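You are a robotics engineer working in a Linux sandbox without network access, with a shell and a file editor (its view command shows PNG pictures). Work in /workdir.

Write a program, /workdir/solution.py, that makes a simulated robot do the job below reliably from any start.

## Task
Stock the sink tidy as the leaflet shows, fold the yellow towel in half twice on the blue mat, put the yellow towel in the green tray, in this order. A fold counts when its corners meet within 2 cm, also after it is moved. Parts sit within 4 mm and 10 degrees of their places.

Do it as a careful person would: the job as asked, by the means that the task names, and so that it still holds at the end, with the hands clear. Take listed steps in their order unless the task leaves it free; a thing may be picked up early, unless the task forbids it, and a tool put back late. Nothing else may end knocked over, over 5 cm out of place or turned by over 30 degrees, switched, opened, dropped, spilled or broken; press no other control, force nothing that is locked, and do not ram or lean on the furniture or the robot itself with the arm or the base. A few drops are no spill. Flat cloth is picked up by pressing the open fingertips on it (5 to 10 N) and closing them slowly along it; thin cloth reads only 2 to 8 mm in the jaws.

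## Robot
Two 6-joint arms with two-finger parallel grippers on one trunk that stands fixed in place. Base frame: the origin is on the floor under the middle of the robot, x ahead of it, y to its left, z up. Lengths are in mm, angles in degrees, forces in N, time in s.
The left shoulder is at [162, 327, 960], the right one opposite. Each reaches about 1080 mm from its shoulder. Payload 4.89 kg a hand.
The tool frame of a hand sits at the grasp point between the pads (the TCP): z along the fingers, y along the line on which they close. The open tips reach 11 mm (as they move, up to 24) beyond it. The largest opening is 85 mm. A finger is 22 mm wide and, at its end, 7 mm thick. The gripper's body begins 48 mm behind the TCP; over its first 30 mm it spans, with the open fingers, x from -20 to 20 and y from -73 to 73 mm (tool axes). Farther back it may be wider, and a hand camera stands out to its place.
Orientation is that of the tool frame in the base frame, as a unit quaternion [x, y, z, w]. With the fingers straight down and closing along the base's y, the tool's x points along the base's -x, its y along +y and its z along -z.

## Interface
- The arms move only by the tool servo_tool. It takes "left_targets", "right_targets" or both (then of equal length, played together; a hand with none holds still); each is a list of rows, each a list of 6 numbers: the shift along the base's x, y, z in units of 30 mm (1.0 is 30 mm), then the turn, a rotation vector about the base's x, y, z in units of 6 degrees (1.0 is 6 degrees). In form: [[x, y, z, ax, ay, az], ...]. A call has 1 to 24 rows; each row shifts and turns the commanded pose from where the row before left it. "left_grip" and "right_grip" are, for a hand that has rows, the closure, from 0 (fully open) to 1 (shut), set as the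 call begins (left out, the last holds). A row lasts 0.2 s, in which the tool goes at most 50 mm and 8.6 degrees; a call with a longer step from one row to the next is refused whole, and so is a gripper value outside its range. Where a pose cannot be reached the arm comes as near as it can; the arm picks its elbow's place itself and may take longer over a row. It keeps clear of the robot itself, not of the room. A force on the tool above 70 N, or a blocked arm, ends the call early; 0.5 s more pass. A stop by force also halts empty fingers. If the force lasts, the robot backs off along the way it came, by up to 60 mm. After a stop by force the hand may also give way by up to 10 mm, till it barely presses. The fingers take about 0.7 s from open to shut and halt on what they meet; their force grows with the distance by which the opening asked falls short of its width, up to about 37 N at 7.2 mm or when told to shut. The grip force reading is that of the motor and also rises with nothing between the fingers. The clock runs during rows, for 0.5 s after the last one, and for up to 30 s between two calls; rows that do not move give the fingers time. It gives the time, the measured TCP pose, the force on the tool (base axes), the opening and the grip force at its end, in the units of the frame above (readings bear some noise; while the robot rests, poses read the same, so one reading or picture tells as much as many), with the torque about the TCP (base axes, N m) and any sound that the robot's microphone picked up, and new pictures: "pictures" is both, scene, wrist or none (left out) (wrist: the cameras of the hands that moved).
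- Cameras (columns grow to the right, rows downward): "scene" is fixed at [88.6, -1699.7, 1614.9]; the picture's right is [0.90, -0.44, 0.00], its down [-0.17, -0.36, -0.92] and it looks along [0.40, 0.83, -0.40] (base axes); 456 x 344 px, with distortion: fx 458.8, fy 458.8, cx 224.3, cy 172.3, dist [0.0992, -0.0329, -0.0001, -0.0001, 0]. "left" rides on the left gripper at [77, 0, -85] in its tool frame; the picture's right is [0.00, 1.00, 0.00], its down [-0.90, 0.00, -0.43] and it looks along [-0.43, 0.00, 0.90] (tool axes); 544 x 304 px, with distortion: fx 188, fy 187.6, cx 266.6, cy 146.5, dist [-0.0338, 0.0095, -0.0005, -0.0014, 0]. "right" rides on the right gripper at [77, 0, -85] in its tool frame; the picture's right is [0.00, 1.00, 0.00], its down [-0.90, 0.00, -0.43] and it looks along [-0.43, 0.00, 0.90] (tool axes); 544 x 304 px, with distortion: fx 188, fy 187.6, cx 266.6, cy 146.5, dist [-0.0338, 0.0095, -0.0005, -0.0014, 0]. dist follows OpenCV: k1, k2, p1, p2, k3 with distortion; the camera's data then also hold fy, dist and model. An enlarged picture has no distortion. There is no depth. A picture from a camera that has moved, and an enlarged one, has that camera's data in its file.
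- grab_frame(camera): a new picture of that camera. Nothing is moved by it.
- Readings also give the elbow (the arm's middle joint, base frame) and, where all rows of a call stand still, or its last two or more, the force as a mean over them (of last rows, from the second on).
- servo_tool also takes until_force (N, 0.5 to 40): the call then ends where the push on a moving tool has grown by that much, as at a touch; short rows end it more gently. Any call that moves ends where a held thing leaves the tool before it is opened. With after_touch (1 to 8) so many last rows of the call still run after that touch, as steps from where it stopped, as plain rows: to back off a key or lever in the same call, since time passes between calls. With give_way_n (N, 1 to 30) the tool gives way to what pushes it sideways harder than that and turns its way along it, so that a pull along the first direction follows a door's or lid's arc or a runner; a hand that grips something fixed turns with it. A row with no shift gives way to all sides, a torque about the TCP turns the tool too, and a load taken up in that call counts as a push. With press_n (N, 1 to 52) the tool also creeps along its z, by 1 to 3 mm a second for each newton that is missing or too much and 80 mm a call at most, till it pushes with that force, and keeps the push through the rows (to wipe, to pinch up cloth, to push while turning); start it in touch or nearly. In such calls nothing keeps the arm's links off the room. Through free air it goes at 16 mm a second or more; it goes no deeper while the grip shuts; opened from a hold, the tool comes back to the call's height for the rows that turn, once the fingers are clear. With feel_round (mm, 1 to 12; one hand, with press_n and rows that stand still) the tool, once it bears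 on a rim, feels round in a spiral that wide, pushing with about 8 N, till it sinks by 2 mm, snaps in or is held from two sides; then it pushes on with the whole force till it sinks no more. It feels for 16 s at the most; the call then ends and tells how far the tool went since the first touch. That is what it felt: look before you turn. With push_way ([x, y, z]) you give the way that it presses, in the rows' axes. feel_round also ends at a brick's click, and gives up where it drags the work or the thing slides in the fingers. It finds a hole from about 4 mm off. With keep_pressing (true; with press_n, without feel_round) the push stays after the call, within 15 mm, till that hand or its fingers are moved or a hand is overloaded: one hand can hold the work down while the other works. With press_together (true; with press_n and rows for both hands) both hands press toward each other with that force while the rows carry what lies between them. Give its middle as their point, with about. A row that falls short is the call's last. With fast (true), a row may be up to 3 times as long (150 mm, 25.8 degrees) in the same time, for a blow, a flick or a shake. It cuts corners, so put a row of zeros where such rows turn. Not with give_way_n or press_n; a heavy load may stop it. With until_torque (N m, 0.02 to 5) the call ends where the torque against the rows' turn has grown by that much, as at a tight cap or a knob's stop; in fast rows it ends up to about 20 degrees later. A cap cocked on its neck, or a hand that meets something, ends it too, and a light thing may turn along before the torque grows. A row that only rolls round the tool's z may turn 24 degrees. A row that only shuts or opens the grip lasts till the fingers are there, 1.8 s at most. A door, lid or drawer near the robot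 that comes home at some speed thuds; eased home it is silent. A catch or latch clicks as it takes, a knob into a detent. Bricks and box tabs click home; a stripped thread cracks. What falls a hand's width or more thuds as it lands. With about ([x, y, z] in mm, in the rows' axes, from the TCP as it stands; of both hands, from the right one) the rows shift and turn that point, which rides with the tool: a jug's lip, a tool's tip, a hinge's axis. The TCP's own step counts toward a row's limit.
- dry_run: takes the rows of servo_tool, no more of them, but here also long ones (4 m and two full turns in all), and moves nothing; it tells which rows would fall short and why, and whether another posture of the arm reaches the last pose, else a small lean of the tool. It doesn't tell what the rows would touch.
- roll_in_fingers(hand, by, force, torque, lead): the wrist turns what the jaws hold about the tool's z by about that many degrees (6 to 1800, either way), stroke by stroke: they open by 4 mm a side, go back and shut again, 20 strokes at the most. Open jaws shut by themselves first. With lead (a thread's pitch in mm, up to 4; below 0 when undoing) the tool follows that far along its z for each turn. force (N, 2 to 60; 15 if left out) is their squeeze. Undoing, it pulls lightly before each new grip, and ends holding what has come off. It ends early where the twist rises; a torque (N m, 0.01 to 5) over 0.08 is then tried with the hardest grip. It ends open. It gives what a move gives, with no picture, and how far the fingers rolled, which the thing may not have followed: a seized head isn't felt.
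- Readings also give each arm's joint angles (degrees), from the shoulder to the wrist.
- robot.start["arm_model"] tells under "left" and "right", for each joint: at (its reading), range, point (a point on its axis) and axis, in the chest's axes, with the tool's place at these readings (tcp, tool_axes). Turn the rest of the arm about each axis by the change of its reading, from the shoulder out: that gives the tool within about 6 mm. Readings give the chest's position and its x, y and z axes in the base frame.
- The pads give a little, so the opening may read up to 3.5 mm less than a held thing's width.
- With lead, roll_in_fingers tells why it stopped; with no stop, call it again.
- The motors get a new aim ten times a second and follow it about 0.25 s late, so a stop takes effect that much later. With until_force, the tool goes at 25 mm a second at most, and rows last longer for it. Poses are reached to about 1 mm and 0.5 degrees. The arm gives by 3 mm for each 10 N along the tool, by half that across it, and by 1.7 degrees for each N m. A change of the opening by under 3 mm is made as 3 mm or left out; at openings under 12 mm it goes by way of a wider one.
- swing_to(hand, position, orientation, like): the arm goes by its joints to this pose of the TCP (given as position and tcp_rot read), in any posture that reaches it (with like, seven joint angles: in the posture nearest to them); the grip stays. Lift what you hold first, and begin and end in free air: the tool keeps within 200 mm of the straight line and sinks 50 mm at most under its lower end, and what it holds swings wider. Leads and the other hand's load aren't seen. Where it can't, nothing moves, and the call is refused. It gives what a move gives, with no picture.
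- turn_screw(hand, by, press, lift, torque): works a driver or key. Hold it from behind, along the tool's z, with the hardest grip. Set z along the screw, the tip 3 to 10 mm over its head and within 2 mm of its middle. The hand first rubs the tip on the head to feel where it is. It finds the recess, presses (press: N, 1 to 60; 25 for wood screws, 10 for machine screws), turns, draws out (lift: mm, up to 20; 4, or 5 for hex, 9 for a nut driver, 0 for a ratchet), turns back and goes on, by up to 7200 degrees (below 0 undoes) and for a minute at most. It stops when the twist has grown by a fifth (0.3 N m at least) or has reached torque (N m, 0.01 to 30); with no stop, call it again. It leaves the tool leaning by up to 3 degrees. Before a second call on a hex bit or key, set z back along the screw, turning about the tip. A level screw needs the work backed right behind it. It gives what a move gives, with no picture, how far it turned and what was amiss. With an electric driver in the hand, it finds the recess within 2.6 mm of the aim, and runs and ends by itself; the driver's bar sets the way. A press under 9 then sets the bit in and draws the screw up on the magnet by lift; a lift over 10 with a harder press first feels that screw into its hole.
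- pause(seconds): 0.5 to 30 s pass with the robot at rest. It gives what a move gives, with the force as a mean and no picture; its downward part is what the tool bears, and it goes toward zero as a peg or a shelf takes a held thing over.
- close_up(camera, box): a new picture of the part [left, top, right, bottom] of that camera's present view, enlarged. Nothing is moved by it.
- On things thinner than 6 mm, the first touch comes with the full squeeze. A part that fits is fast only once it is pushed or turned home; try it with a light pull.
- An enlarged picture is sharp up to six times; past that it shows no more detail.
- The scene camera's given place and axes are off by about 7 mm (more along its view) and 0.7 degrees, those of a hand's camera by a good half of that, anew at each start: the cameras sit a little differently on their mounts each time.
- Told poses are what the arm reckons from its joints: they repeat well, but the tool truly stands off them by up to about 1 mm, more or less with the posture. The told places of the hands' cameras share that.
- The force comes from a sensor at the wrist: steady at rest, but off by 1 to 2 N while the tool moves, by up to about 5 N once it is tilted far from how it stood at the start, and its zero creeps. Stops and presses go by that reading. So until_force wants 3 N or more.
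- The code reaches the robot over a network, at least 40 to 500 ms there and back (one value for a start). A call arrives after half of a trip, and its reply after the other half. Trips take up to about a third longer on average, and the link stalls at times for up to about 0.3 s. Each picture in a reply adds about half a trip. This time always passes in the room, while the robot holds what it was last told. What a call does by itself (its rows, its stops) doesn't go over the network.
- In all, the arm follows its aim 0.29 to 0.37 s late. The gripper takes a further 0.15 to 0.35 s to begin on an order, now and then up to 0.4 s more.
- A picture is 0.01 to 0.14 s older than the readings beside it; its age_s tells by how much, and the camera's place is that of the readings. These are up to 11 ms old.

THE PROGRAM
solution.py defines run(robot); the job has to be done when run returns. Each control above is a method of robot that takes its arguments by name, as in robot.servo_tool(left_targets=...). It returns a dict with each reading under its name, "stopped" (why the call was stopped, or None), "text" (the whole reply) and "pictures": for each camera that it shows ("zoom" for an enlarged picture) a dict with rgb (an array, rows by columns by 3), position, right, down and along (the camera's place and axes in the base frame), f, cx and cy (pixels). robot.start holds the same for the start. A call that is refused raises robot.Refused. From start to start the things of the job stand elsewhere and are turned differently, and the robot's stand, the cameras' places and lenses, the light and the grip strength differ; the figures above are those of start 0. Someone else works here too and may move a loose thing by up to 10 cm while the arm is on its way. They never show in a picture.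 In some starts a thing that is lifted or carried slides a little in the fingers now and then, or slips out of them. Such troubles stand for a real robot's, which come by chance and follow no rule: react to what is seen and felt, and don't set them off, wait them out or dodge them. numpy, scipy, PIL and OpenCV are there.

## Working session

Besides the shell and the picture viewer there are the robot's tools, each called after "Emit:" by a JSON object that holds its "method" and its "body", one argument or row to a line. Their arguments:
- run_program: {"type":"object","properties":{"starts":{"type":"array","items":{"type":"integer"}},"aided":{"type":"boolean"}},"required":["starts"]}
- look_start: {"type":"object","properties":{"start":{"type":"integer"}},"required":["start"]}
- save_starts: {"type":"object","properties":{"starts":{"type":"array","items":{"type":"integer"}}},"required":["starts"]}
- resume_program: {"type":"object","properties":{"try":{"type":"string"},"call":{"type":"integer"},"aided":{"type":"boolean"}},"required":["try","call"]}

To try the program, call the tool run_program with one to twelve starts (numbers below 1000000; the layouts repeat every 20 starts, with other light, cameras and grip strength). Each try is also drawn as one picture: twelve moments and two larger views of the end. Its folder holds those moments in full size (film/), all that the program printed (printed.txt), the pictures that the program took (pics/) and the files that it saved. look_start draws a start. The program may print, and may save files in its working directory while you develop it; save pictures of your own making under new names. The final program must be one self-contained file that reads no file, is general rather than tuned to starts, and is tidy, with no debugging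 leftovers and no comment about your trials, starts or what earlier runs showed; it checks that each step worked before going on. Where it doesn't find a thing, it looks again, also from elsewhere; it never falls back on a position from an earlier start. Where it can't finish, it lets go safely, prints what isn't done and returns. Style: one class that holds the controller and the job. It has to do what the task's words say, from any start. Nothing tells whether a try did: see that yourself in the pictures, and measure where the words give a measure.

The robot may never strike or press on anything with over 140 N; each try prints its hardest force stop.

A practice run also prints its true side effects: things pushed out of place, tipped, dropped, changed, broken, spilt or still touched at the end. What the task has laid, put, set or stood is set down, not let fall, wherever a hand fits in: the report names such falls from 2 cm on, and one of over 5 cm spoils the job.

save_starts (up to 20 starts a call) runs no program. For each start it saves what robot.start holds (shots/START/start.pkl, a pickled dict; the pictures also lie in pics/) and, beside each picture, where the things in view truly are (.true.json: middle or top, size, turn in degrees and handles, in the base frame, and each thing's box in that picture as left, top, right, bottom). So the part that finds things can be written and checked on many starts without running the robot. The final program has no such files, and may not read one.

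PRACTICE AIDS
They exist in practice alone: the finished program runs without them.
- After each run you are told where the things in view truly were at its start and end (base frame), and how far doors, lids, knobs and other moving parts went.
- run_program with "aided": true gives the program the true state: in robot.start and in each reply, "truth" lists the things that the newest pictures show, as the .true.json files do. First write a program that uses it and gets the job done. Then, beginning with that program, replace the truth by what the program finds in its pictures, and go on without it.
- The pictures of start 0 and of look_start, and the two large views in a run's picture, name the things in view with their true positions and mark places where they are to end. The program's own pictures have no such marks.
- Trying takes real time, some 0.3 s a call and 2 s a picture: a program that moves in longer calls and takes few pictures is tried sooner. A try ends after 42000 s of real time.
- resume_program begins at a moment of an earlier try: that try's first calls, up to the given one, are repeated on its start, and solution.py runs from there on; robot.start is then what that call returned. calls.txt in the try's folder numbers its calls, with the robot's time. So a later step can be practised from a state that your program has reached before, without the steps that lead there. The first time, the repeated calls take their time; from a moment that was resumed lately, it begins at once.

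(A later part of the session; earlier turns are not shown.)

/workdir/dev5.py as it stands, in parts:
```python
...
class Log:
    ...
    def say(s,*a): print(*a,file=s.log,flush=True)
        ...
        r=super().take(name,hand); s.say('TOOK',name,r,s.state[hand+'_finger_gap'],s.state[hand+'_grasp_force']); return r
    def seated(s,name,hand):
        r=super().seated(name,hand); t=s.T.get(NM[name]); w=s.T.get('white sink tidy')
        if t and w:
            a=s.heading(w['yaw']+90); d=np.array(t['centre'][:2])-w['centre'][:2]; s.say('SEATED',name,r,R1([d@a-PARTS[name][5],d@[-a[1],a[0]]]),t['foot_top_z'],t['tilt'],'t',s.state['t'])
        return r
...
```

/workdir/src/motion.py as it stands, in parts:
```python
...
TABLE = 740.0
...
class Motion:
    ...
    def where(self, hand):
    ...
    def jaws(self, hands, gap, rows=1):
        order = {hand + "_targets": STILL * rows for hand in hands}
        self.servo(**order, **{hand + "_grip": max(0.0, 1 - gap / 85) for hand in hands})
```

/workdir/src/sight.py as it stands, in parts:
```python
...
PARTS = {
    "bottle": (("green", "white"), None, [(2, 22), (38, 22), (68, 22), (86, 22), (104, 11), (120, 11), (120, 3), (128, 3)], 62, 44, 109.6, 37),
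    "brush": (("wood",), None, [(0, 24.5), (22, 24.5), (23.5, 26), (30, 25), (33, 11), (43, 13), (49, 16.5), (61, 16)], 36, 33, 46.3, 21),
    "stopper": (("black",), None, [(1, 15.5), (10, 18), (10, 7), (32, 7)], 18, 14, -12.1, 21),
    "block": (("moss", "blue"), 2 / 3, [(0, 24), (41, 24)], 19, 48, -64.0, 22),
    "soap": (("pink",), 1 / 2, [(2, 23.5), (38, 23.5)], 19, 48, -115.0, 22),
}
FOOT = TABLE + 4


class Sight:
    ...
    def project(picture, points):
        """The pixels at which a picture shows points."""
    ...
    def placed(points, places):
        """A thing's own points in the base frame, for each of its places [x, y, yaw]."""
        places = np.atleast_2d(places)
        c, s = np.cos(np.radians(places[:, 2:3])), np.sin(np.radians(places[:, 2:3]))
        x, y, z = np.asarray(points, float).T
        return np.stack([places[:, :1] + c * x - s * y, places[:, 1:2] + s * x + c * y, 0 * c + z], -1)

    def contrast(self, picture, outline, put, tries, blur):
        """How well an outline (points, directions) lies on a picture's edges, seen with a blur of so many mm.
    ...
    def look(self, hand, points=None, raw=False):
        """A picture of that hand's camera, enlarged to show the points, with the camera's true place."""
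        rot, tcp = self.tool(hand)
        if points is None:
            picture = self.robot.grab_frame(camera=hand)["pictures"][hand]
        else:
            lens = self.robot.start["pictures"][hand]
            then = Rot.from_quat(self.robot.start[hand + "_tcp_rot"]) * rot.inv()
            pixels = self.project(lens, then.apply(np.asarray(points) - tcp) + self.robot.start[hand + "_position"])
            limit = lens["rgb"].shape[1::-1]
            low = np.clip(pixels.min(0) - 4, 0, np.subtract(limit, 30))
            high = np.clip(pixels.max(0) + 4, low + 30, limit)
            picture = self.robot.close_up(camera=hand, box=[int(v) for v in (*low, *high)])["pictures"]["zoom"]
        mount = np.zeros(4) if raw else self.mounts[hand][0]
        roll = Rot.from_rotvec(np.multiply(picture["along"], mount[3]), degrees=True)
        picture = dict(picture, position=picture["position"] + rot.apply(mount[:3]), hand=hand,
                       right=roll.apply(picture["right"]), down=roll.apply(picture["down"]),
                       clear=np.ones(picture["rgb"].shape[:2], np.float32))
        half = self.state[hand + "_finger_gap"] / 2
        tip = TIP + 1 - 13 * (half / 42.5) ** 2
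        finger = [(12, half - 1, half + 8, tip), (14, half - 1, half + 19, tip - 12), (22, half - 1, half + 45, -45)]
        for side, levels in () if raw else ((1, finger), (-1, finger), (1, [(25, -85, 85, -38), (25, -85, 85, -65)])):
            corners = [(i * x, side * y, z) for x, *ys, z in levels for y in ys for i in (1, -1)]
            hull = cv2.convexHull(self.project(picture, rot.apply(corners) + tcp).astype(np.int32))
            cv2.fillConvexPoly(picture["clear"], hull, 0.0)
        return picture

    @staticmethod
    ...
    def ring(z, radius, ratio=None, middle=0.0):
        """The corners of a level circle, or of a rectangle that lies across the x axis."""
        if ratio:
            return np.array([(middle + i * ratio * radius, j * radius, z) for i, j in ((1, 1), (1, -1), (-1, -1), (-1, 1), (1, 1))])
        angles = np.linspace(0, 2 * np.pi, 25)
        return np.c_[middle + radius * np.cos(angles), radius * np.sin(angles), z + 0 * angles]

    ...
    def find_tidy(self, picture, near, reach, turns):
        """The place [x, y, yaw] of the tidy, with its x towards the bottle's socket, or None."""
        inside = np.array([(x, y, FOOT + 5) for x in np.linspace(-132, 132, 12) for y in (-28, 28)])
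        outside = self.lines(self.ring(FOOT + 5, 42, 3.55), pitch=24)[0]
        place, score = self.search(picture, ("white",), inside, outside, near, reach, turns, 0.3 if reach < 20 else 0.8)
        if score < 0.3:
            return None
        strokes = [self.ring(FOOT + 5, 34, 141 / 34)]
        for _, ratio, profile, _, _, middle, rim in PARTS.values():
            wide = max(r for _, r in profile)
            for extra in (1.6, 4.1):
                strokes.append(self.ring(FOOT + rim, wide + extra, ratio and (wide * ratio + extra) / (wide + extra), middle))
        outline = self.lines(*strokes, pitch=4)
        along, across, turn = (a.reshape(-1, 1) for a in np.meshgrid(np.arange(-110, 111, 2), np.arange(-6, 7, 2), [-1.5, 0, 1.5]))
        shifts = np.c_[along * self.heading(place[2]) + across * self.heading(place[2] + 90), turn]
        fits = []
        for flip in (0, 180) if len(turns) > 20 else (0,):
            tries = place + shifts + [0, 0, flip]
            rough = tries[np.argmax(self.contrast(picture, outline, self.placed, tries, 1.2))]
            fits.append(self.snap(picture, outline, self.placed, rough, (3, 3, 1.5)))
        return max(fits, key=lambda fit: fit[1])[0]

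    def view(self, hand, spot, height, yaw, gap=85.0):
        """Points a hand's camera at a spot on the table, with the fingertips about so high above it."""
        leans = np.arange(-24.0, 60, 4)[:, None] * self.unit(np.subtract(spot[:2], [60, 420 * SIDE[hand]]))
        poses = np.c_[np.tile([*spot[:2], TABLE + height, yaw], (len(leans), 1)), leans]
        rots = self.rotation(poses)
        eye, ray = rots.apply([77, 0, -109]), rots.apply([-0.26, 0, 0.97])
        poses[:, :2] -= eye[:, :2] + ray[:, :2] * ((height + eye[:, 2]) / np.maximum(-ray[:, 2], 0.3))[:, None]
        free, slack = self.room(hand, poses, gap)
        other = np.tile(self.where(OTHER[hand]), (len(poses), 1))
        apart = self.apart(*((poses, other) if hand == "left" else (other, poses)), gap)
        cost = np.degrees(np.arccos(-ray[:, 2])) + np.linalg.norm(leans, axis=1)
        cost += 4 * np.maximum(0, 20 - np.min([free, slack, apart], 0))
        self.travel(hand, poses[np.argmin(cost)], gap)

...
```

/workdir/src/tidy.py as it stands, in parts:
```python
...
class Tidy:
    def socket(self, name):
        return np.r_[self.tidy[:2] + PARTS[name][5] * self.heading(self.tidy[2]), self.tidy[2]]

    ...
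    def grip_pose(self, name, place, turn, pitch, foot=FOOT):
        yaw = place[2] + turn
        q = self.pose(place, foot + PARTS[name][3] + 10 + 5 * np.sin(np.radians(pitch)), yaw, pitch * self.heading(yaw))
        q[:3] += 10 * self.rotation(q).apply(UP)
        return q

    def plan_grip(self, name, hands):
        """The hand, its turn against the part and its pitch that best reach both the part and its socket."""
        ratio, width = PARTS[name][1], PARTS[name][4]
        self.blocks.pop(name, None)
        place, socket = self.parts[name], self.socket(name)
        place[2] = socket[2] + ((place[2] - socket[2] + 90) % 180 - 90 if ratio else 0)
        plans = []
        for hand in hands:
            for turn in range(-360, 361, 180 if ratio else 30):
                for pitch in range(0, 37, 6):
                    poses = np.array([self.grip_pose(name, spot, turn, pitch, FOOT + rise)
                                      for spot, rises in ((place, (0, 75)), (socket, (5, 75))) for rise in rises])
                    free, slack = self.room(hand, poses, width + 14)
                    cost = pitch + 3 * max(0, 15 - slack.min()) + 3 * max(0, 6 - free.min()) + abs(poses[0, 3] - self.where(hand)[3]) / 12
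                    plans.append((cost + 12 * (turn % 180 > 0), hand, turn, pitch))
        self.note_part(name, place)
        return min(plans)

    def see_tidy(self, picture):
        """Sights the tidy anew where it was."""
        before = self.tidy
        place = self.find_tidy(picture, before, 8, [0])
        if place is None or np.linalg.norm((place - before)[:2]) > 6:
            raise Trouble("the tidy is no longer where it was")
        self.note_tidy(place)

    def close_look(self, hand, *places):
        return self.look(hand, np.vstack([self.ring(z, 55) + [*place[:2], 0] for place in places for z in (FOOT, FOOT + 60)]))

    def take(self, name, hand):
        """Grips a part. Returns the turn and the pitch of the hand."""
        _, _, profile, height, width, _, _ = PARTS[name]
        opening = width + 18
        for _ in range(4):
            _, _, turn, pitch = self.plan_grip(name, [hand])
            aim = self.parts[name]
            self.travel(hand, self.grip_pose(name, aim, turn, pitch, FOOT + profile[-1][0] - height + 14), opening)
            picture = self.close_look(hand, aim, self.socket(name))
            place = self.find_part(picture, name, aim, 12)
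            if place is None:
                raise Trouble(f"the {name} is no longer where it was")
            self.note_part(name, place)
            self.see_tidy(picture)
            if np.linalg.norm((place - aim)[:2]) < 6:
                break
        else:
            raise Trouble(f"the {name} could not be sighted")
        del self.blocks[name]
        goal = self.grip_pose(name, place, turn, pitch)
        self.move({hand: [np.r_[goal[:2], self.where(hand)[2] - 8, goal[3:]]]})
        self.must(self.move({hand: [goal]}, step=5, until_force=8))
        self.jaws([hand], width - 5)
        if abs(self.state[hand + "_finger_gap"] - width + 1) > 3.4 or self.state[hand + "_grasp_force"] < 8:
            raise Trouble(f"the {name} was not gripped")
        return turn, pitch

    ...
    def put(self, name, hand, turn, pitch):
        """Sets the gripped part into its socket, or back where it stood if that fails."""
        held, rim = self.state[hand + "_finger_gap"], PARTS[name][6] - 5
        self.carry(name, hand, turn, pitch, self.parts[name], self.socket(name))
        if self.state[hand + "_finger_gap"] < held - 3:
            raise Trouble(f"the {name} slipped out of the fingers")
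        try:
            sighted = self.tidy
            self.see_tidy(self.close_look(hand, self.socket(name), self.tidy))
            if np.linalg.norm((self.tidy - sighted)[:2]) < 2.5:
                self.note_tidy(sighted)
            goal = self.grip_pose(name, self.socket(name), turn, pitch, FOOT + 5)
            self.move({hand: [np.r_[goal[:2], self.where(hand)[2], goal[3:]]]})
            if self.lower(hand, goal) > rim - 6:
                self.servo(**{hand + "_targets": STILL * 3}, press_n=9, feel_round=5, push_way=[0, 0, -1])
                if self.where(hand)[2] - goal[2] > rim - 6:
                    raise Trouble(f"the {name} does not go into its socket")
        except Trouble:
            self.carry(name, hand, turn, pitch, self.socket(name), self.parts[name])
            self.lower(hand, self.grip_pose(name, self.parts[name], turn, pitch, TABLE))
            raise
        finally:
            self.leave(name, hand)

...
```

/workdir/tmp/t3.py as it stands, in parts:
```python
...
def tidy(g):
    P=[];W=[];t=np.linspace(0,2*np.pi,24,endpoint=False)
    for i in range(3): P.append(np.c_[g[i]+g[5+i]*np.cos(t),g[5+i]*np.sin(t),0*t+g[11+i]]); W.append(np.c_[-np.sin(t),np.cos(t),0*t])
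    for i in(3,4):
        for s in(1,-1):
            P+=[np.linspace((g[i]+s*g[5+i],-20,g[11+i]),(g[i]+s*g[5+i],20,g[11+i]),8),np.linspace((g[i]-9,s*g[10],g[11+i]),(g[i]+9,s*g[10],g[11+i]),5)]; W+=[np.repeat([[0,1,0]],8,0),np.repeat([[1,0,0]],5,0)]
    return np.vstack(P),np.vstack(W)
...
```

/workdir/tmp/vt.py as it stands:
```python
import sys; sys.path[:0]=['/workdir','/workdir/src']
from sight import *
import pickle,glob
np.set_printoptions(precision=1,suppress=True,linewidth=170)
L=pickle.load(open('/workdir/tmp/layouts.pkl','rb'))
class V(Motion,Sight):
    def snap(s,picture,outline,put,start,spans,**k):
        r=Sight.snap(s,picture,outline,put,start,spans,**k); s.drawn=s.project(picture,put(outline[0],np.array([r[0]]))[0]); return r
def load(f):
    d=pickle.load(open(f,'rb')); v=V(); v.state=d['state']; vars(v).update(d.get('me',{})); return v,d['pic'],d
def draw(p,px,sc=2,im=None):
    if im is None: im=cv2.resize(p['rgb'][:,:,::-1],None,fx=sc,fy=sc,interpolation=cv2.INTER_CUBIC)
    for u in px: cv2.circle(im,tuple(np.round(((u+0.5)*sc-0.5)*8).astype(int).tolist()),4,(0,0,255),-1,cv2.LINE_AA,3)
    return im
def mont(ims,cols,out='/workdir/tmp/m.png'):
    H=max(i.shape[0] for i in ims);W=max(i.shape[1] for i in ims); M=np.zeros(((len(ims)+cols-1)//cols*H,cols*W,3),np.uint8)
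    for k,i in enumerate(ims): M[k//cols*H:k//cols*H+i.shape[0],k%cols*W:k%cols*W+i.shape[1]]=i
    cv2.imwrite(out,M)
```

```bash
cd /workdir && python3 - <<'E'
import re
s=open('src/sight.py').read()
s=s.replace("""            rough = tries[np.argmax(self.contrast(picture, outline, self.placed, tries, 1.2))]
""","""            scores = self.contrast(picture, outline, self.placed, tries, 1.2)
            rough = tries[np.argmax(scores * np.where(np.linalg.norm((tries - near)[:, :2], axis=1) < 8, 1.25, 1))]
""")
s=s.replace("""            hull = cv2.convexHull(self.project(picture, rot.apply(corners) + tcp).astype(np.int32))
            cv2.fillConvexPoly(picture["clear"], hull, 0.0)
        return picture
""","""            self.hide(picture, rot.apply(corners) + tcp)
        return picture

    def hide(self, picture, corners):
        \"\"\"Marks the part of a picture that a body with these corners covers.\"\"\"
        cv2.fillConvexPoly(picture["clear"], cv2.convexHull(self.project(picture, corners).astype(np.int32)), 0.0)
""")
open('src/sight.py','w').write(s)
s=open('src/tidy.py').read()
s=s.replace("""            self.see_tidy(self.close_look(hand, self.socket(name), self.tidy))
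""","""            picture = self.close_look(hand, self.socket(name), self.tidy)
            foot = FOOT + self.where(hand)[2] - self.grip_pose(name, sighted, turn, pitch)[2]
            body = np.vstack([self.ring(foot + z, r + 2, PARTS[name][1]) for z, r in PARTS[name][2]])
            self.hide(picture, self.placed(body, self.socket(name))[0])
            self.see_tidy(picture)
""")
open('src/tidy.py','w').write(s)
E
cat > tmp/t8.py <<'E'
from vt import *
from tidy import *
class W(V,Tidy):
    def search(s,*a): r=V.search(s,*a); s.sc=round(float(r[1]),2); return r
v,p,d=load('/workdir/runs/024_start121/015_putl.pkl'); v.__class__=W; t=np.array([856,110,-1.])
v.gains={'left':np.ones(3,np.float32)}
p.setdefault('hand','left'); p.setdefault('clear',np.ones(p['rgb'].shape[:2],np.float32))
print(v.find_tidy(p,t+[2,1,0.5],8,[0])-t)
E
cd tmp && python3 t8.py
```

```text
[-0.4 -0.4 -0.3]
```

Emit:
{"method": "run_program", "body": {
  "starts": [121,123],
  "aided": true
}}

```text
start 121: the program ran to its end; ended at 12 s after 11 calls; force stops 0; side effects: none; picture: runs/025_start121/film.png
truly, at the start (base frame, mm): white sink tidy middle [856.0, 110.0, 762.0], turned -91.0 degrees; small dish soap bottle middle [985.0, 199.0, 808.0], turned -91.0 degrees; wooden palm brush middle [907.0, 201.0, 775.0], turned 89.0 degrees; black sink stopper middle [833.0, 202.0, 760.0], turned 89.0 degrees; blue scouring block middle [771.0, 203.0, 765.0], turned -91.0 degrees; pink soap bar middle [716.0, 204.0, 764.0], turned -91.0 degrees; yellow towel middle [837.0, -178.0, 760.0], its own corners [[784.0, -105.0, 743.0], [948.0, -95.0, 742.0], [913.0, -183.0, 767.0], [741.0, -262.0, 741.0]], 25% lying open; linen tray top [805.0, -458.0, 744.0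], turned -75.0 degrees
truly, at the end (base frame, mm): white sink tidy middle [856.0, 110.0, 762.0], turned -91.0 degrees; small dish soap bottle middle [985.0, 199.0, 808.0], turned -91.0 degrees; wooden palm brush middle [907.0, 201.0, 775.0], turned 89.0 degrees; black sink stopper middle [833.0, 202.0, 760.0], turned 89.0 degrees; blue scouring block middle [771.0, 203.0, 765.0], turned -91.0 degrees; pink soap bar middle [716.0, 204.0, 764.0], turned -91.0 degrees; yellow towel middle [837.0, -178.0, 760.0], its own corners [[784.0, -105.0, 743.0], [948.0, -95.0, 742.0], [913.0, -183.0, 767.0], [741.0, -262.0, 741.0]], 25% lying open; linen tray top [805.0, -458.0, 744.0], turned -75.0 degrees; small brown tray middle [856.0, 160.0, 746.0], turned -91.0 degrees; sink tidy leaflet middle [1144.0, 77.0, 873.0], turned -91.0 degrees
/workdir/src/sight.py:263: RuntimeWarning: invalid value encountered in arccos
  cost = np.degrees(np.arccos(-ray[:, 2])) + np.linalg.norm(leans, axis=1)
dir/src/motion.py", line 198, in travel
    self.must(self.move({hand: way}, gap=gap, rest=1))
    ~~~~~~~~~^^^^^^^^^^^^^^^^^^^^^^^^^^^^^^^^^^^^^^^^^
  File "/workdir/src/motion.py", line 203, in must
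    raise Trouble("a move ended early: " + stopped)
motion.Trouble: a move ended early: fell short

start 123: the program ran to its end; ended at 138 s after 86 calls; force stops 0; side effects: none; picture: runs/025_start123/film.png
truly, at the start (base frame, mm): white sink tidy middle [442.0, -69.0, 762.0], turned 0.0 degrees; small dish soap bottle middle [350.0, 58.0, 808.0], turned 0.0 degrees; wooden palm brush middle [350.0, -20.0, 775.0], turned 180.0 degrees; black sink stopper middle [350.0, -94.0, 760.0], turned 180.0 degrees; blue scouring block middle [350.0, -156.0, 765.0], turned 0.0 degrees; pink soap bar middle [350.0, -211.0, 764.0], turned 0.0 degrees; yellow towel middle [728.0, -13.0, 760.0], its own corners [[655.0, -66.0, 743.0], [645.0, 98.0, 742.0], [733.0, 63.0, 767.0], [812.0, -109.0, 741.0]], 25% lying open; blue mat top [715.0, 10.0, 740.0], turned 0.0 degrees; linen tray top [1021.0, 18.0, 744.0], turned 26.0 degrees; sink tidy leaflet middle [452.0, 335.0, 873.0], turned 8.0 degrees; small brown tray middle [392.0, -70.0, 746.0], turned 0.0 degrees
truly, at the end (base frame, mm): white sink tidy middle [445.0, -69.0, 762.0], turned 0.0 degrees; small dish soap bottle middle [446.0, 41.0, 815.0], turned 0.0 degrees; wooden palm brush middle [444.0, -23.0, 782.0], turned 180.0 degrees; black sink stopper middle [445.0, -80.0, 767.0], turned 180.0 degrees; blue scouring block middle [352.0, -156.0, 765.0], turned -2.0 degrees; pink soap bar middle [351.0, -211.0, 764.0], turned 0.0 degrees; yellow towel middle [728.0, -13.0, 760.0], its own corners [[655.0, -66.0, 743.0], [645.0, 98.0, 742.0], [733.0, 63.0, 767.0], [812.0, -109.0, 741.0]], 25% lying open; blue mat top [715.0, 10.0, 740.0], turned 0.0 degrees; linen tray top [1021.0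, 18.0, 744.0], turned 26.0 degrees; small brown tray middle [393.0, -70.0, 746.0], turned 0.0 degrees; sink tidy leaflet middle [452.0, 335.0, 873.0], turned 8.0 degrees
the block was not gripped
the block was not gripped
the block was not gripped
the block was not gripped
Traceback (most recent call last):
  File "solution.py", line 6, in run
    try: j.survey(); j.stock_tidy()
                     ~~~~~~~~~~~~^^
  File "/workdir/src/tidy.py", line 172, in stock_tidy
    raise Trouble(f"the {name} is not in the tidy")
motion.Trouble: the block is not in the tidy
```

```bash
cd /workdir && cut -c1-260 runs/025_start121/log.txt | tail -22; cut -c1-260 runs/025_start123/log.txt | grep -v "^ pic" | head -90
```

```text
   ! 12.3  ['left hand out of reach, approached as far as the arm can: row 10 (row 10: joint 3 at its end (1 is at the shoulder); short by 13.0 mm and 5.0 degrees)']
  mv travel 12.3 {'l': [909, 136, 1020, 0, -15, 5]} [('l', [193, -112])] ap 385 err [77.9] gap [85.0, 85.0] fell short
Traceback (most recent call last):
  File "solution.py", line 6, in run
    try: j.survey(); j.stock_tidy()
                     ~~~~~~~~~~~~^^
  File "/workdir/src/tidy.py", line 158, in stock_tidy
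    self.overview(hand, [])
    ~~~~~~~~~~~~~^^^^^^^^^^
  File "/workdir/src/tidy.py", line 24, in overview
    self.view(hand, middle + shift * self.heading(yaw), height, yaw)
    ~~~~~~~~~^^^^^^^^^^^^^^^^^^^^^^^^^^^^^^^^^^^^^^^^^^^^^^^^^^^^^^^
  File "/workdir/src/sight.py", line 265, in view
    self.travel(hand, poses[np.argmin(cost)], gap)
    ~~~~~~~~~~~^^^^^^^^^^^^^^^^^^^^^^^^^^^^^^^^^^^
  File "/workdir/src/motion.py", line 198, in travel
    self.must(self.move({hand: way}, gap=gap, rest=1))
    ~~~~~~~~~^^^^^^^^^^^^^^^^^^^^^^^^^^^^^^^^^^^^^^^^^
  File "/workdir/src/motion.py", line 203, in must
    raise Trouble("a move ended early: " + stopped)
motion.Trouble: a move ended early: fell short

  mv survey 1.5 {'l': [544, 135, 1120, 0, 0, 0], 'r': [624, -316, 1120, 0, 0, 0]} [('l', [348, 200]), ('r', [340, 192])] ap 315 err [0.3, 0.6] gap [85.2, 85.2] 
  mv survey 2.9 {'l': [530, 200, 1130, 0, -10, 0], 'r': [530, -300, 1130, 0, -10, 0]} [('l', [435, 184]), ('r', [435, 192])] ap 344 err [0.4, 0.6] gap [85.2, 85.2] 
   mount left [-4.2, -2.0, -0.1, 0.1] 0.61 0.61
   mount right [-0.9, 1.1, -0.7, 0.3] 0.58 0.58
  mv survey 6.6 {'l': [660, 200, 1130, 0, 18, 0], 'r': [660, -300, 1130, 0, 18, 0]} [('l', [441, 184]), ('r', [441, 206])] ap 386 err [0.3, 0.1] gap [85.2, 85.2] 
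survey back [0. 1.] origin [716, -228] {'green tray': ([1031, 18], 115, [286, 234]), 'brown tray': ([386, -72], 90, [328, 188])} 
  mv travel 10.5 {'l': [430, 470, 1090, 0, 0, 0]} [('l', [87, 218])] ap 354 err [1.0] gap [85.2, 85.2] 
  mv travel 14.4 {'r': [386, -99, 1020, 90, 0, 0]} [('r', [275, 242])] ap 367 err [0.1] gap [85.2, 85.2] 
   mount right [-0.9, 1.1, -0.7, 0.3] 0.58 0.54
   tidy [-5.5, -2.5, -0.3] score 0.89 0.3
   part bottle [-5.5, -2.7, -0.3] score 0.55 0.36
   part brush [-4.9, -2.8, -0.3] score 0.82 0.3
   part stopper [-4.7, -2.3, -0.3] score 0.68 0.5
   part block [-3.9, -2.1, -0.6] score 0.77 0.23
   part soap [-4.3, -1.5, 0.2] score 0.84 0.62
  mv travel 20.4 {'r': [353, 52, 886, 90, 0, 0]} [('r', [25, 270])] ap 229 err [0.2] gap [85.2, 62.4] 
   part bottle [-3.2, -1.3, -0.3] score 0.51 0.21
   tidy [-3.6, -2.2, 0.3] score 0.93 0.15
  mv take 22.1 {'r': [351, 55, 878, 90, 0, 0]} [('r', [96, 338])] ap 231 err [0.8] gap [85.2, 62.4] 
  mv take 26.0 {'r': [351, 55, 806, 90, 0, 0]} [('r', [48, 339])] ap 231 err [0.6] gap [85.2, 62.4] 
TOOK bottle (0, 0) 42.4 16.8
  mv carry 30.2 {'r': [444, 37, 855, 90, 0, 0]} [('r', [47, 309])] ap 233 err [0.4] gap [85.2, 42.4] 
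   tidy [-3.7, -1.1, -0.2] score 1.02 0.18
  mv put 31.8 {'r': [444, 37, 855, 90, 0, 0]} [('r', [80, 309])] ap 308 err [0.5] gap [85.2, 42.4] 
  mv lower 33.5 {'r': [444, 37, 833, 90, 0, 0]} [('r', [59, 308])] ap 308 err [0.7] gap [85.2, 42.4] 
   ! 36.1 stopped in row 9 (right hand): the force on the tool changed by as muc []
  mv lower 36.1 {'r': [444, 37, 809, 90, 0, 0]} [('r', [35, 317])] ap 307 err [3.8] gap [85.2, 42.4] stopped in row 9 (right hand): the force
  mv leave 39.1 {'r': [444, 37, 895, 90, 0, 0]} [('r', [39, 296])] ap 307 err [0.7] gap [85.2, 54.0] 
   part bottle [-1.7, -0.9, 0.3] score 0.54 0.18
SEATED bottle True [-0.6, -1.0] [751.0, 879.0] 0 t 39.1
  mv travel 41.6 {'r': [353, -25, 819, 90, 0, 0]} [('r', [22, 297])] ap 295 err [0.6] gap [85.2, 50.8] 
   part brush [-2.9, -1.2, 0.3] score 0.85 0.2
   tidy [-3.0, -1.1, -0.1] score 0.97 0.12
  mv take 43.3 {'r': [351, -23, 811, 90, 0, 0]} [('r', [34, 366])] ap 296 err [0.2] gap [85.2, 50.8] 
  mv take 45.5 {'r': [351, -23, 780, 90, 0, 0]} [('r', [33, 368])] ap 294 err [0.8] gap [85.2, 50.8] 
TOOK brush (0, 0) 33.6 26.1
  mv carry 49.3 {'r': [444, -26, 825, 90, 0, 0]} [('r', [27, 350])] ap 295 err [0.7] gap [85.2, 33.6] 
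   tidy [-3.1, -0.5, -0.4] score 0.99 0.16
  mv put 50.9 {'r': [444, -26, 825, 90, 0, 0]} [('r', [29, 349])] ap 341 err [0.8] gap [85.2, 33.6] 
  mv lower 52.5 {'r': [444, -26, 807, 90, 0, 0]} [('r', [24, 350])] ap 337 err [0.7] gap [85.2, 33.6] 
   ! 54.0 stopped in row 4 (right hand): the force on the tool changed by as muc []
  mv lower 54.0 {'r': [444, -26, 783, 90, 0, 0]} [('r', [11, 350])] ap 332 err [17.5] gap [85.2, 33.6] stopped in row 4 (right hand): the force
   ! 62.2 stopped in row 3 (right hand): it sank and bears again, or is held fro ['the right tool went since the first touch: [-1.0, -2.0, -14.4]']
  mv leave 64.9 {'r': [443, -27, 827, 89, 0, 0]} [('r', [14, 352])] ap 333 err [0.4] gap [85.2, 42.8] 
   part brush [-1.3, -0.1, -0.1] score 0.88 0.19
SEATED brush True [-1.3, 0.0] [751.0, 813.0] 0 t 64.9
  mv travel 67.2 {'r': [352, -99, 790, 90, 0, 0]} [('r', [21, 345])] ap 342 err [0.9] gap [85.2, 32.0] 
   part stopper [-3.2, -0.1, -0.1] score 0.78 0.34
   tidy [-3.1, -1.5, -1.1] score 0.81 0.14
  mv take 69.0 {'r': [351, -97, 782, 90, 0, 0]} [('r', [37, 345])] ap 357 err [0.8] gap [85.2, 32.0] 
  mv take 70.8 {'r': [351, -97, 762, 90, 0, 0]} [('r', [17, 345])] ap 352 err [0.6] gap [85.2, 32.0] 
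TOOK stopper (0, 0) 14.0 25.5
  mv carry 74.6 {'r': [445, -84, 795, 89, 0, 0]} [('r', [17, 336])] ap 352 err [1.0] gap [85.2, 14.0] 
   tidy [-2.6, -1.0, -0.6] score 0.94 0.09
  mv put 76.3 {'r': [445, -84, 795, 89, 0, 0]} [('r', [23, 335])] ap 353 err [0.2] gap [85.2, 14.0] 
  mv lower 77.3 {'r': [445, -84, 789, 89, 0, 0]} [('r', [23, 336])] ap 352 err [0.7] gap [85.2, 14.0] 
   ! 80.0 stopped in row 9 (right hand): the force on the tool changed by as muc []
  mv lower 80.0 {'r': [445, -84, 765, 89, 0, 0]} [('r', [6, 336])] ap 349 err [4.3] gap [85.2, 14.0] stopped in row 9 (right hand): the force
  mv leave 82.5 {'r': [445, -84, 799, 89, 0, 0]} [('r', [10, 334])] ap 349 err [0.2] gap [85.2, 23.6] 
   part stopper [-2.4, -0.2, -1.1] score 0.83 0.42
SEATED stopper True [1.1, -1.0] [751.0, 783.0] 0 t 82.5
  mv travel 84.5 {'r': [352, -160, 799, 89, 0, 0]} [('r', [23, 322])] ap 354 err [0.3] gap [85.2, 66.0] 
   part block [-2.3, 0.5, -0.2] score 0.87 0.19
   tidy [-2.9, -0.7, -0.3] score 0.86 0.14
  mv take 86.3 {'r': [350, -158, 791, 90, 0, 0]} [('r', [41, 321])] ap 379 err [0.5] gap [85.2, 66.0] 
  mv take 88.3 {'r': [350, -158, 763, 90, 0, 0]} [('r', [18, 321])] ap 370 err [0.5] gap [85.2, 66.0] 
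  mv travel 93.9 {'r': [386, -99, 1020, 90, 0, 0]} [('r', [9, 321])] ap 370 err [1.0] gap [85.2, 85.2] 
   mount right [-0.9, 1.1, -0.7, 0.3] 0.58 0.53
   tidy [-4.9, -2.9, -0.7] score 0.81 0.34
   part block [-3.4, -1.9, -0.7] score 0.78 0.25
   part soap [-4.8, -1.0, -0.4] score 0.85 0.61
  mv travel 100.5 {'r': [353, -159, 799, 89, 0, 0]} [('r', [24, 322])] ap 372 err [0.7] gap [85.2, 66.4] 
   part block [-1.9, 0.2, -0.8] score 0.88 0.2
   tidy [-2.7, -1.0, -0.4] score 0.84 0.14
  mv take 102.2 {'r': [351, -158, 791, 89, 0, 0]} [('r', [42, 321])] ap 379 err [0.6] gap [85.2, 66.4] 
  mv take 104.2 {'r': [351, -158, 763, 89, 0, 0]} [('r', [18, 323])] ap 370 err [0.7] gap [85.2, 66.4] 
  mv travel 109.8 {'r': [386, -99, 1020, 90, 0, 0]} [('r', [10, 323])] ap 370 err [0.9] gap [85.2, 85.2] 
   mount right [-0.9, 1.1, -0.7, 0.3] 0.58 0.54
   tidy [-5.2, -2.8, -0.6] score 0.81 0.35
   part block [-3.9, -2.1, 0.1] score 0.76 0.23
   part soap [-4.7, -1.0, -0.2] score 0.84 0.61
  mv travel 116.2 {'r': [353, -160, 799, 89, 0, 0]} [('r', [24, 322])] ap 374 err [1.1] gap [85.2, 66.4] 
   part block [-1.7, 0.3, -0.5] score 0.81 0.19
   tidy [-3.0, -0.6, -0.3] score 0.88 0.14
  mv take 117.9 {'r': [351, -158, 792, 88, 0, 0]} [('r', [42, 324])] ap 379 err [0.4] gap [85.2, 66.4] 
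  mv take 119.9 {'r': [351, -158, 763, 88, 0, 0]} [('r', [18, 326])] ap 370 err [0.9] gap [85.2, 66.4] 
  mv travel 125.5 {'r': [386, -99, 1020, 90, 0, 0]} [('r', [8, 325])] ap 370 err [0.7] gap [85.2, 85.2] 
   mount right [-0.9, 1.1, -0.7, 0.3] 0.58 0.55
   tidy [-5.2, -1.6, -0.6] score 0.82 0.35
   part block [-3.7, -2.0, -0.2] score 0.74 0.25
```

```bash
cd /workdir && sed -n 55,66p runs/025_start123/calls.txt | cut -c1-250; python3 - <<'E'
s=open('dev5.py').read()
s=s.replace("""    def seated(s,""","""    def jaws(s,hands,gap,rows=1):
        super().jaws(hands,gap,rows); s.say('  jaws',gap,[(s.state[h+'_finger_gap'],s.state[h+'_grasp_force']) for h in hands])
    def seated(s,""")
open('dev5.py','w').write(s)
s=open('src/sight.py').read()
s=s.replace("rots.apply([-0.26, 0, 0.97])","rots.apply([-0.258, 0, 0.966])")
open('src/sight.py','w').write(s)
E
```

```text
55 84.7 s close_up
56 86.3 s servo_tool
57 88.3 s servo_tool
58 89.7 s servo_tool
59 91.3 s servo_tool
60 93.9 s servo_tool
61 94.0 s close_up
62 94.6 s close_up
63 100.5 s servo_tool
64 100.7 s close_up
65 102.2 s servo_tool
66 104.2 s servo_tool
```

View /workdir/runs/025_start123/film.png

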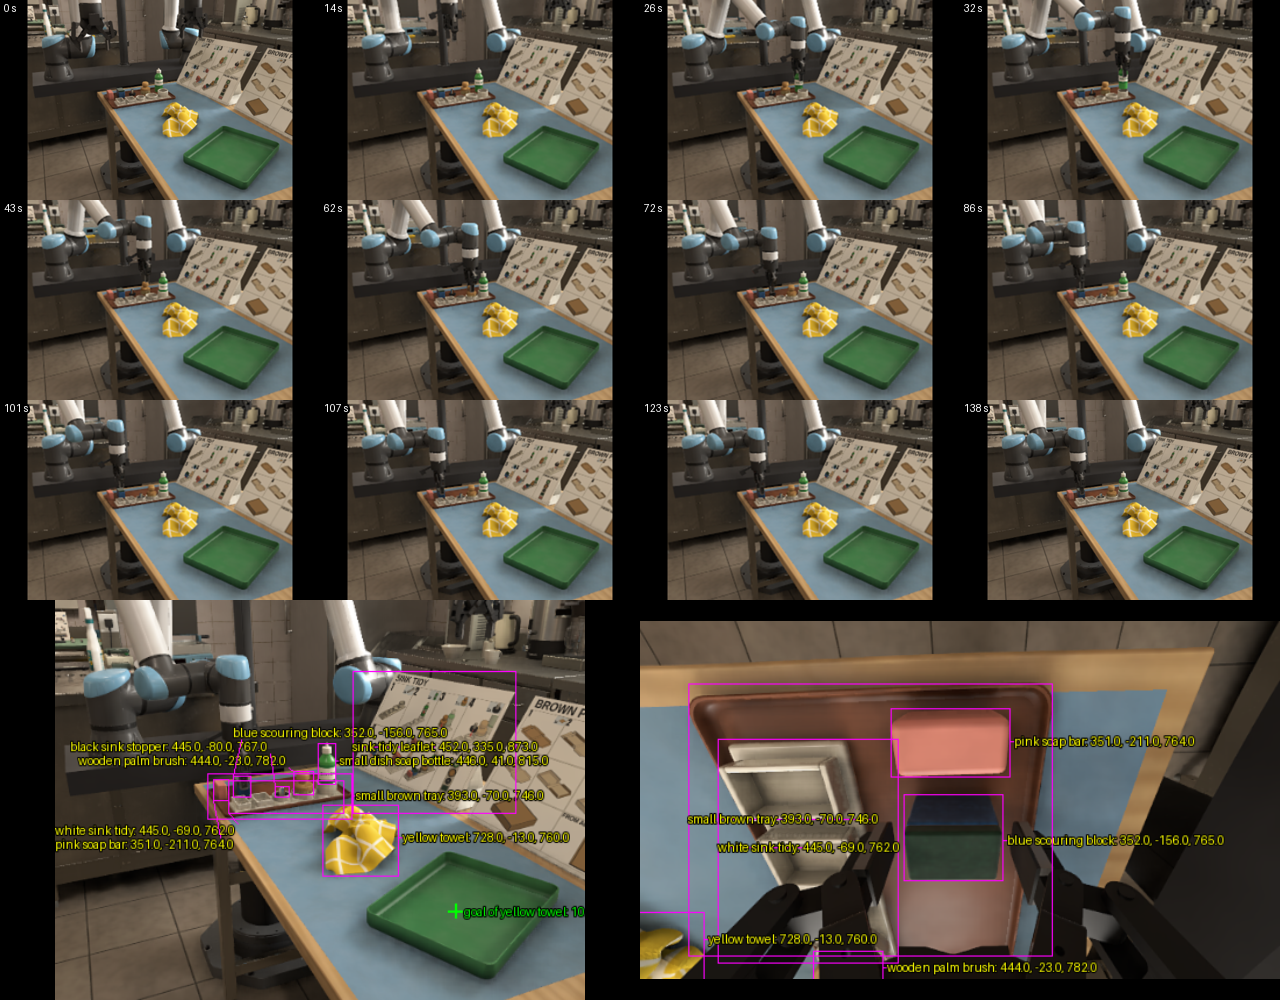

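```bash
cd /workdir && python3 - <<'E'
s=open('src/tidy.py').read()
s=s.replace("FOOT + 5","SEAT")
s=s.replace("""        if abs(self.state[hand + "_finger_gap"] - width + 1) > 3.4 or self.state[hand + "_grasp_force"] < 8:""","""        if abs(self.state[hand + "_finger_gap"] - width + 1) > 5 or self.state[hand + "_grasp_force"] < 2:""")
s=s.replace("PARTS[name][6] - 5","PARTS[name][6] - 7").replace("rim - 6","rim - 5")
s=s.replace("(socket, (5, 75))","(socket, (7, 75))")
open('src/tidy.py','w').write(s)
s=open('src/sight.py').read()
s=s.replace("FOOT = TABLE + 4\n","FOOT = TABLE + 4\nSEAT = FOOT + 7\n")
open('src/sight.py','w').write(s)
E
```

```text
(no output)
```

Emit:
{"method": "run_program", "body": {
  "starts": [121,123],
  "aided": true
}}

```text
start 121: the program ran to its end; ended at 203 s after 98 calls; force stops 0; side effects: none; picture: runs/026_start121/film.png
truly, at the start (base frame, mm): white sink tidy middle [856.0, 110.0, 762.0], turned -91.0 degrees; small dish soap bottle middle [985.0, 199.0, 808.0], turned -91.0 degrees; wooden palm brush middle [907.0, 201.0, 775.0], turned 89.0 degrees; black sink stopper middle [833.0, 202.0, 760.0], turned 89.0 degrees; blue scouring block middle [771.0, 203.0, 765.0], turned -91.0 degrees; pink soap bar middle [716.0, 204.0, 764.0], turned -91.0 degrees; yellow towel middle [837.0, -178.0, 760.0], its own corners [[784.0, -105.0, 743.0], [948.0, -95.0, 742.0], [913.0, -183.0, 767.0], [741.0, -262.0, 741.0]], 25% lying open; linen tray top [805.0, -458.0, 744.0], turned -75.0 degrees
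truly, at the end (base frame, mm): white sink tidy middle [841.0, 83.0, 762.0], turned -95.0 degrees; small dish soap bottle middle [949.0, 72.0, 815.0], turned -96.0 degrees; wooden palm brush middle [887.0, 77.0, 782.0], turned 94.0 degrees; black sink stopper middle [825.0, 182.0, 760.0], turned 86.0 degrees; blue scouring block middle [763.0, 186.0, 765.0], turned -94.0 degrees; pink soap bar middle [709.0, 190.0, 764.0], turned -94.0 degrees; yellow towel middle [837.0, -178.0, 760.0], its own corners [[784.0, -105.0, 743.0], [948.0, -95.0, 742.0], [913.0, -183.0, 767.0], [741.0, -262.0, 741.0]], 25% lying open; linen tray top [805.0, -458.0, 744.0], turned -75.0 degrees; small brown tray middle [846.0, 138.0, 746.0], turned -94.0 degrees; sink tidy leaflet middle [1144.0, 77.0, 873.0], turned -91.0 degrees; brown pizza box left lid wing middle [958.0, 98.0, 471.0], turned to 0.0 degrees (shut 90.0, open 0.0); brown pizza box lid middle [1070.0, 96.0, 471.0], turned to 0.0 degrees (shut 90.0, open 0.0); brown pizza box lid flap middle [1070.0, 212.0, 471.0], turned to 0.0 degrees (shut 90.0, open 0.0)
truly, parts that move: brown pizza box lid flap turns from 90 (shut) to 0 (open) degrees: 0 at the start, 0 to 0 on the way, 0 at the end; brown pizza box left lid wing turns from 90 (shut) to 0 (open) degrees: 0 at the start, 0 to 0 on the way, 0 at the end; brown pizza box lid turns from 90 (shut) to 0 (open) degrees: 0 at the start, 0 to 0 on the way, 0 at the end; brown pizza box right lid wing turns from 90 (shut) to 0 (open) degrees: 0 at the start, 0 to 0 on the way, 0 at the end
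the brush does not go into its socket
the brush does not go into its socket
the tidy is no longer where it was
Traceback (most recent call last):
  File "solution.py", line 6, in run
    try: j.survey(); j.stock_tidy()
                     ~~~~~~~~~~~~^^
  File "/workdir/src/tidy.py", line 172, in stock_tidy
    raise Trouble(f"the {name} is not in the tidy")
motion.Trouble: the brush is not in the tidy

start 123: the program ran to its end; ended at 167 s after 109 calls; force stops 0; side effects: none; picture: runs/026_start123/film.png
truly, at the start (base frame, mm): white sink tidy middle [442.0, -69.0, 762.0], turned 0.0 degrees; small dish soap bottle middle [350.0, 58.0, 808.0], turned 0.0 degrees; wooden palm brush middle [350.0, -20.0, 775.0], turned 180.0 degrees; black sink stopper middle [350.0, -94.0, 760.0], turned 180.0 degrees; blue scouring block middle [350.0, -156.0, 765.0], turned 0.0 degrees; pink soap bar middle [350.0, -211.0, 764.0], turned 0.0 degrees; yellow towel middle [728.0, -13.0, 760.0], its own corners [[655.0, -66.0, 743.0], [645.0, 98.0, 742.0], [733.0, 63.0, 767.0], [812.0, -109.0, 741.0]], 25% lying open; blue mat top [715.0, 10.0, 740.0], turned 0.0 degrees; linen tray top [1021.0, 18.0, 744.0], turned 26.0 degrees; sink tidy leaflet middle [452.0, 335.0, 873.0], turned 8.0 degrees; small brown tray middle [392.0, -70.0, 746.0], turned 0.0 degrees
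truly, at the end (base frame, mm): white sink tidy middle [443.0, -69.0, 762.0], turned 0.0 degrees; small dish soap bottle middle [443.0, 39.0, 815.0], turned 1.0 degrees; wooden palm brush middle [443.0, -24.0, 782.0], turned -180.0 degrees; black sink stopper middle [443.0, -81.0, 767.0], turned 179.0 degrees; blue scouring block middle [443.0, -127.0, 777.0], turned 0.0 degrees; pink soap bar middle [350.0, -211.0, 764.0], turned 0.0 degrees; yellow towel middle [728.0, -13.0, 760.0], its own corners [[655.0, -66.0, 743.0], [645.0, 98.0, 742.0], [733.0, 63.0, 767.0], [812.0, -109.0, 741.0]], 25% lying open; blue mat top [715.0, 10.0, 740.0], turned 0.0 degrees; linen tray top [1021.0, 18.0, 744.0], turned 26.0 degrees; small brown tray middle [393.0, -70.0, 746.0], turned 0.0 degrees; sink tidy leaflet middle [452.0, 335.0, 873.0], turned 8.0 degrees
the block is no longer where it was
the block is no longer where it was
Traceback (most recent call last):
  File "solution.py", line 6, in run
    try: j.survey(); j.stock_tidy()
                     ~~~~~~~~~~~~^^
  File "/workdir/src/tidy.py", line 172, in stock_tidy
    raise Trouble(f"the {name} is not in the tidy")
motion.Trouble: the block is not in the tidy
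```

```bash
cd /workdir && cut -c1-230 runs/026_start121/log.txt | grep -v "^ pic" | sed -n 6,100p
```

```text
survey back [ 1.    -0.004] origin [621, -168] {'green tray': ([819, -468], 15, [296, 230]), 'brown tray': ([862, 160], 180, [332, 192])} 
  mv travel 9.6 {'r': [430, -470, 1090, 0, 0, 0]} [('r', [369, 244])] ap 356 err [0.4] gap [85.0, 85.0] 
  mv travel 12.5 {'l': [835, 160, 1020, 0, 0, 0]} [('l', [275, 26])] ap 386 err [1.1] gap [85.0, 85.0] 
   mount left [-0.5, 0.9, -1.0, -0.2] 0.65 0.49
   tidy [-1.1, -3.1, -0.5] score 0.85 0.35
   part bottle [0.1, -2.1, -0.5] score 0.57 0.43
   part brush [-0.3, -3.0, -0.5] score 0.83 0.42
   part stopper [-0.4, -1.8, -0.5] score 0.73 0.5
   part block [0.4, -1.0, 0.5] score 0.82 0.39
   part soap [-0.6, -1.1, -0.6] score 0.77 0.68
  mv travel 18.9 {'l': [988, 197, 888, -2, 18, 0]} [('l', [26, 9])] ap 430 err [0.8] gap [62.4, 85.0] 
   part bottle [0.2, 0.3, -0.5] score 0.56 0.2
   tidy [-0.7, -0.2, -0.8] score 0.67 0.13
  mv take 20.5 {'l': [988, 199, 879, -2, 18, 0]} [('l', [86, 35])] ap 445 err [0.8] gap [62.4, 85.0] 
  mv take 24.2 {'l': [988, 199, 808, -2, 18, 0]} [('l', [44, 35])] ap 446 err [0.5] gap [62.4, 85.0] 
  jaws 39 [(42.5, 17.4)]
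TOOK bottle (0, 18) 42.5 17.4
  mv carry 27.8 {'l': [968, 106, 857, -2, 18, -1]} [('l', [45, 31])] ap 429 err [0.5] gap [42.5, 85.0] 
   tidy [0.1, 0.4, -0.6] score 1.01 0.17
  mv put 29.3 {'l': [968, 106, 857, -2, 18, -1]} [('l', [79, 31])] ap 428 err [0.5] gap [42.5, 85.0] 
  mv lower 30.8 {'l': [968, 106, 837, -2, 18, -1]} [('l', [62, 32])] ap 428 err [0.4] gap [42.5, 85.0] 
  mv lower 33.4 {'l': [968, 106, 813, -2, 18, -1]} [('l', [38, 33])] ap 429 err [2.1] gap [42.5, 85.0] 
  jaws 54 [(53.8, 0.2)]
  mv leave 36.9 {'l': [968, 106, 897, -2, 18, -1]} [('l', [40, 24])] ap 428 err [2.0] gap [53.8, 85.0] 
   part bottle [1.1, -0.1, 0.2] score 0.46 0.13
SEATED bottle True [-1.6, -1.1] [751.0, 879.0] 0 t 36.9
  mv travel 39.3 {'l': [907, 198, 819, -2, 0, 0]} [('l', [22, 24])] ap 428 err [0.6] gap [50.7, 85.0] 
   part brush [0.3, -0.2, -0.8] score 0.81 0.27
   tidy [0.1, -1.6, -0.5] score 0.94 0.11
  mv take 40.9 {'l': [907, 201, 811, -2, 0, 0]} [('l', [34, 42])] ap 445 err [0.6] gap [50.7, 85.0] 
  mv take 43.1 {'l': [907, 201, 780, -2, 0, 0]} [('l', [34, 42])] ap 446 err [0.5] gap [50.7, 85.0] 
  jaws 28 [(33.5, 24.3)]
TOOK brush (0, 0) 33.5 24.3
  mv carry 47.5 {'l': [902, 106, 825, -2, 0, 0]} [('l', [26, 17])] ap 430 err [0.7] gap [33.5, 85.0] 
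   tidy [-0.8, -0.0, -0.7] score 0.99 0.19
  mv put 49.0 {'l': [902, 106, 825, -2, 0, 0]} [('l', [28, 17])] ap 430 err [0.4] gap [33.5, 85.0] 
  mv lower 50.5 {'l': [902, 106, 809, -2, 0, 0]} [('l', [24, 18])] ap 430 err [0.4] gap [33.5, 85.0] 
   ! 52.2 stopped in row 6 (left hand): the force on the tool changed by as much []
  mv lower 52.2 {'l': [902, 106, 785, -2, 0, 0]} [('l', [11, 18])] ap 431 err [15.5] gap [33.5, 85.0] stopped in row 6 (left hand): the force 
   ! 67.0 stopped in row 3 (left hand): it sank and bears again, or is held from ['the left tool went since the first touch: [-4.4, 3.2, -14.4]']
  jaws 43 [(42.9, 0.1)]
  mv leave 69.8 {'l': [899, 109, 827, -2, 0, -1]} [('l', [15, 21])] ap 431 err [0.3] gap [42.9, 85.0] 
   part brush [2.5, -4.8, -2.5] score 0.86 0.17
SEATED brush False [-0.3, 0.8] [751.0, 813.0] 0 t 69.8
  mv travel 72.8 {'l': [835, 160, 1020, 0, 0, 0]} [('l', [40, 21])] ap 428 err [0.5] gap [85.0, 85.0] 
   mount left [-0.5, 0.9, -1.0, -0.2] 0.65 0.5
   tidy [-0.6, -3.1, -0.8] score 0.83 0.39
   part brush [3.7, -10.6, -2.8] score 0.92 0.33
   part stopper [0.5, -2.2, -0.8] score 0.69 0.4
   part block [1.1, -1.1, 1.3] score 0.81 0.37
   part soap [0.2, -1.0, -0.3] score 0.72 0.68
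  mv travel 80.1 {'l': [904, 95, 820, -2, 6, 0]} [('l', [22, 14])] ap 423 err [0.5] gap [51.1, 85.0] 
   part brush [6.5, -7.4, -2.8] score 0.75 0.11
   tidy [3.5, -0.2, -0.9] score 0.61 0.2
  mv take 81.7 {'l': [906, 98, 812, -2, 6, 0]} [('l', [26, 40])] ap 425 err [0.4] gap [51.1, 85.0] 
  mv take 83.8 {'l': [906, 98, 781, -2, 6, 0]} [('l', [17, 40])] ap 426 err [0.4] gap [51.1, 85.0] 
  jaws 28 [(33.5, 26.5)]
TOOK brush (0, 6) 33.5 26.5
  mv carry 86.8 {'l': [904, 104, 826, -2, 6, 0]} [('l', [16, 38])] ap 426 err [3.5] gap [33.5, 85.0] 
   tidy [0.1, 0.4, -0.5] score 0.99 0.19
  mv put 88.3 {'l': [900, 99, 822, -2, 6, 0]} [('l', [31, 43])] ap 425 err [0.6] gap [33.5, 85.0] 
  mv lower 89.6 {'l': [900, 99, 810, -2, 6, 0]} [('l', [32, 47])] ap 425 err [0.9] gap [33.5, 85.0] 
   ! 91.7 stopped in row 8 (left hand): the force on the tool changed by as much []
  mv lower 91.7 {'l': [900, 99, 786, -2, 6, 0]} [('l', [24, 44])] ap 425 err [12.4] gap [33.5, 85.0] stopped in row 8 (left hand): the force 
   ! 109.0  ['the left tool went since the first touch: [-4.8, 2.4, 0.0]']
  mv carry 110.6 {'l': [906, 98, 832, -2, 6, 0]} [('l', [28, 37])] ap 425 err [5.1] gap [33.5, 85.0] 
  mv lower 112.5 {'l': [906, 98, 799, -2, 6, 0]} [('l', [23, 38])] ap 426 err [0.8] gap [33.5, 85.0] 
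   ! 113.7 stopped in row 4 (left hand): the force on the tool changed by as much []
  mv lower 113.7 {'l': [906, 98, 775, -2, 6, 0]} [('l', [15, 40])] ap 426 err [23.6] gap [33.5, 85.0] stopped in row 4 (left hand): the force 
  jaws 43 [(42.9, 0.1)]
  mv leave 116.4 {'l': [906, 98, 839, -2, 6, 0]} [('l', [23, 37])] ap 426 err [0.7] gap [42.9, 85.0] 
  jaws 51 [(50.7, 0.0)]
  mv travel 120.6 {'l': [835, 160, 1020, 0, 0, 0]} [('l', [32, 13])] ap 424 err [0.7] gap [85.0, 85.0] 
   mount left [-0.5, 0.9, -1.0, -0.2] 0.65 0.49
   tidy [-0.7, -3.1, 0.1] score 0.85 0.4
   part brush [4.3, -3.4, -8.9] score 0.91 0.35
   part stopper [0.0, -2.4, -0.9] score 0.73 0.4
   part block [1.1, -1.8, -0.3] score 0.76 0.37
   part soap [-0.1, -1.1, -0.3] score 0.75 0.69
  mv travel 127.5 {'l': [904, 91, 820, -3, 6, 0]} [('l', [22, 13])] ap 423 err [1.1] gap [51.1, 85.0] 
   part brush [8.1, -5.2, -8.9] score 0.81 0.13
   tidy [3.2, -0.2, 0.0] score 0.68 0.21
  mv take 129.2 {'l': [908, 89, 812, -3, 6, 0]} [('l', [24, 36])] ap 424 err [0.4] gap [51.1, 85.0] 
  mv take 131.3 {'l': [908, 89, 781, -3, 6, 0]} [('l', [15, 35])] ap 425 err [0.5] gap [51.1, 85.0] 
  jaws 28 [(33.1, 25.1)]
TOOK brush (0, 6) 33.1 25.1
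  mv carry 135.9 {'l': [904, 94, 922, -3, 6, 0]} [('l', [15, 13])] ap 424 err [4.6] gap [33.1, 85.0] 
   tidy [-0.2, -0.7, -0.5] score 0.99 0.23
  mv put 137.5 {'l': [901, 90, 917, -4, 6, 0]} [('l', [59, 20])] ap 423 err [0.5] gap [33.1, 85.0] 
  mv lower 142.6 {'l': [901, 90, 810, -4, 6, 0]} [('l', [30, 21])] ap 423 err [0.6] gap [33.1, 85.0] 
   ! 144.5 stopped in row 7 (left hand): the force on the tool changed by as much []
  mv lower 144.5 {'l': [901, 90, 786, -4, 6, 0]} [('l', [23, 42])] ap 424 err [12.8] gap [33.1, 85.0] stopped in row 7 (left hand): the force 
   ! 161.9  ['the left tool went since the first touch: [-5.7, -1.1, -0.6]']
  mv carry 164.0 {'l': [908, 89, 922, -3, 6, 0]} [('l', [32, 13])] ap 423 err [5.3] gap [33.1, 85.0] 
  mv lower 169.6 {'l': [908, 89, 799, -3, 6, 0]} [('l', [22, 15])] ap 424 err [0.8] gap [33.1, 85.0] 
```

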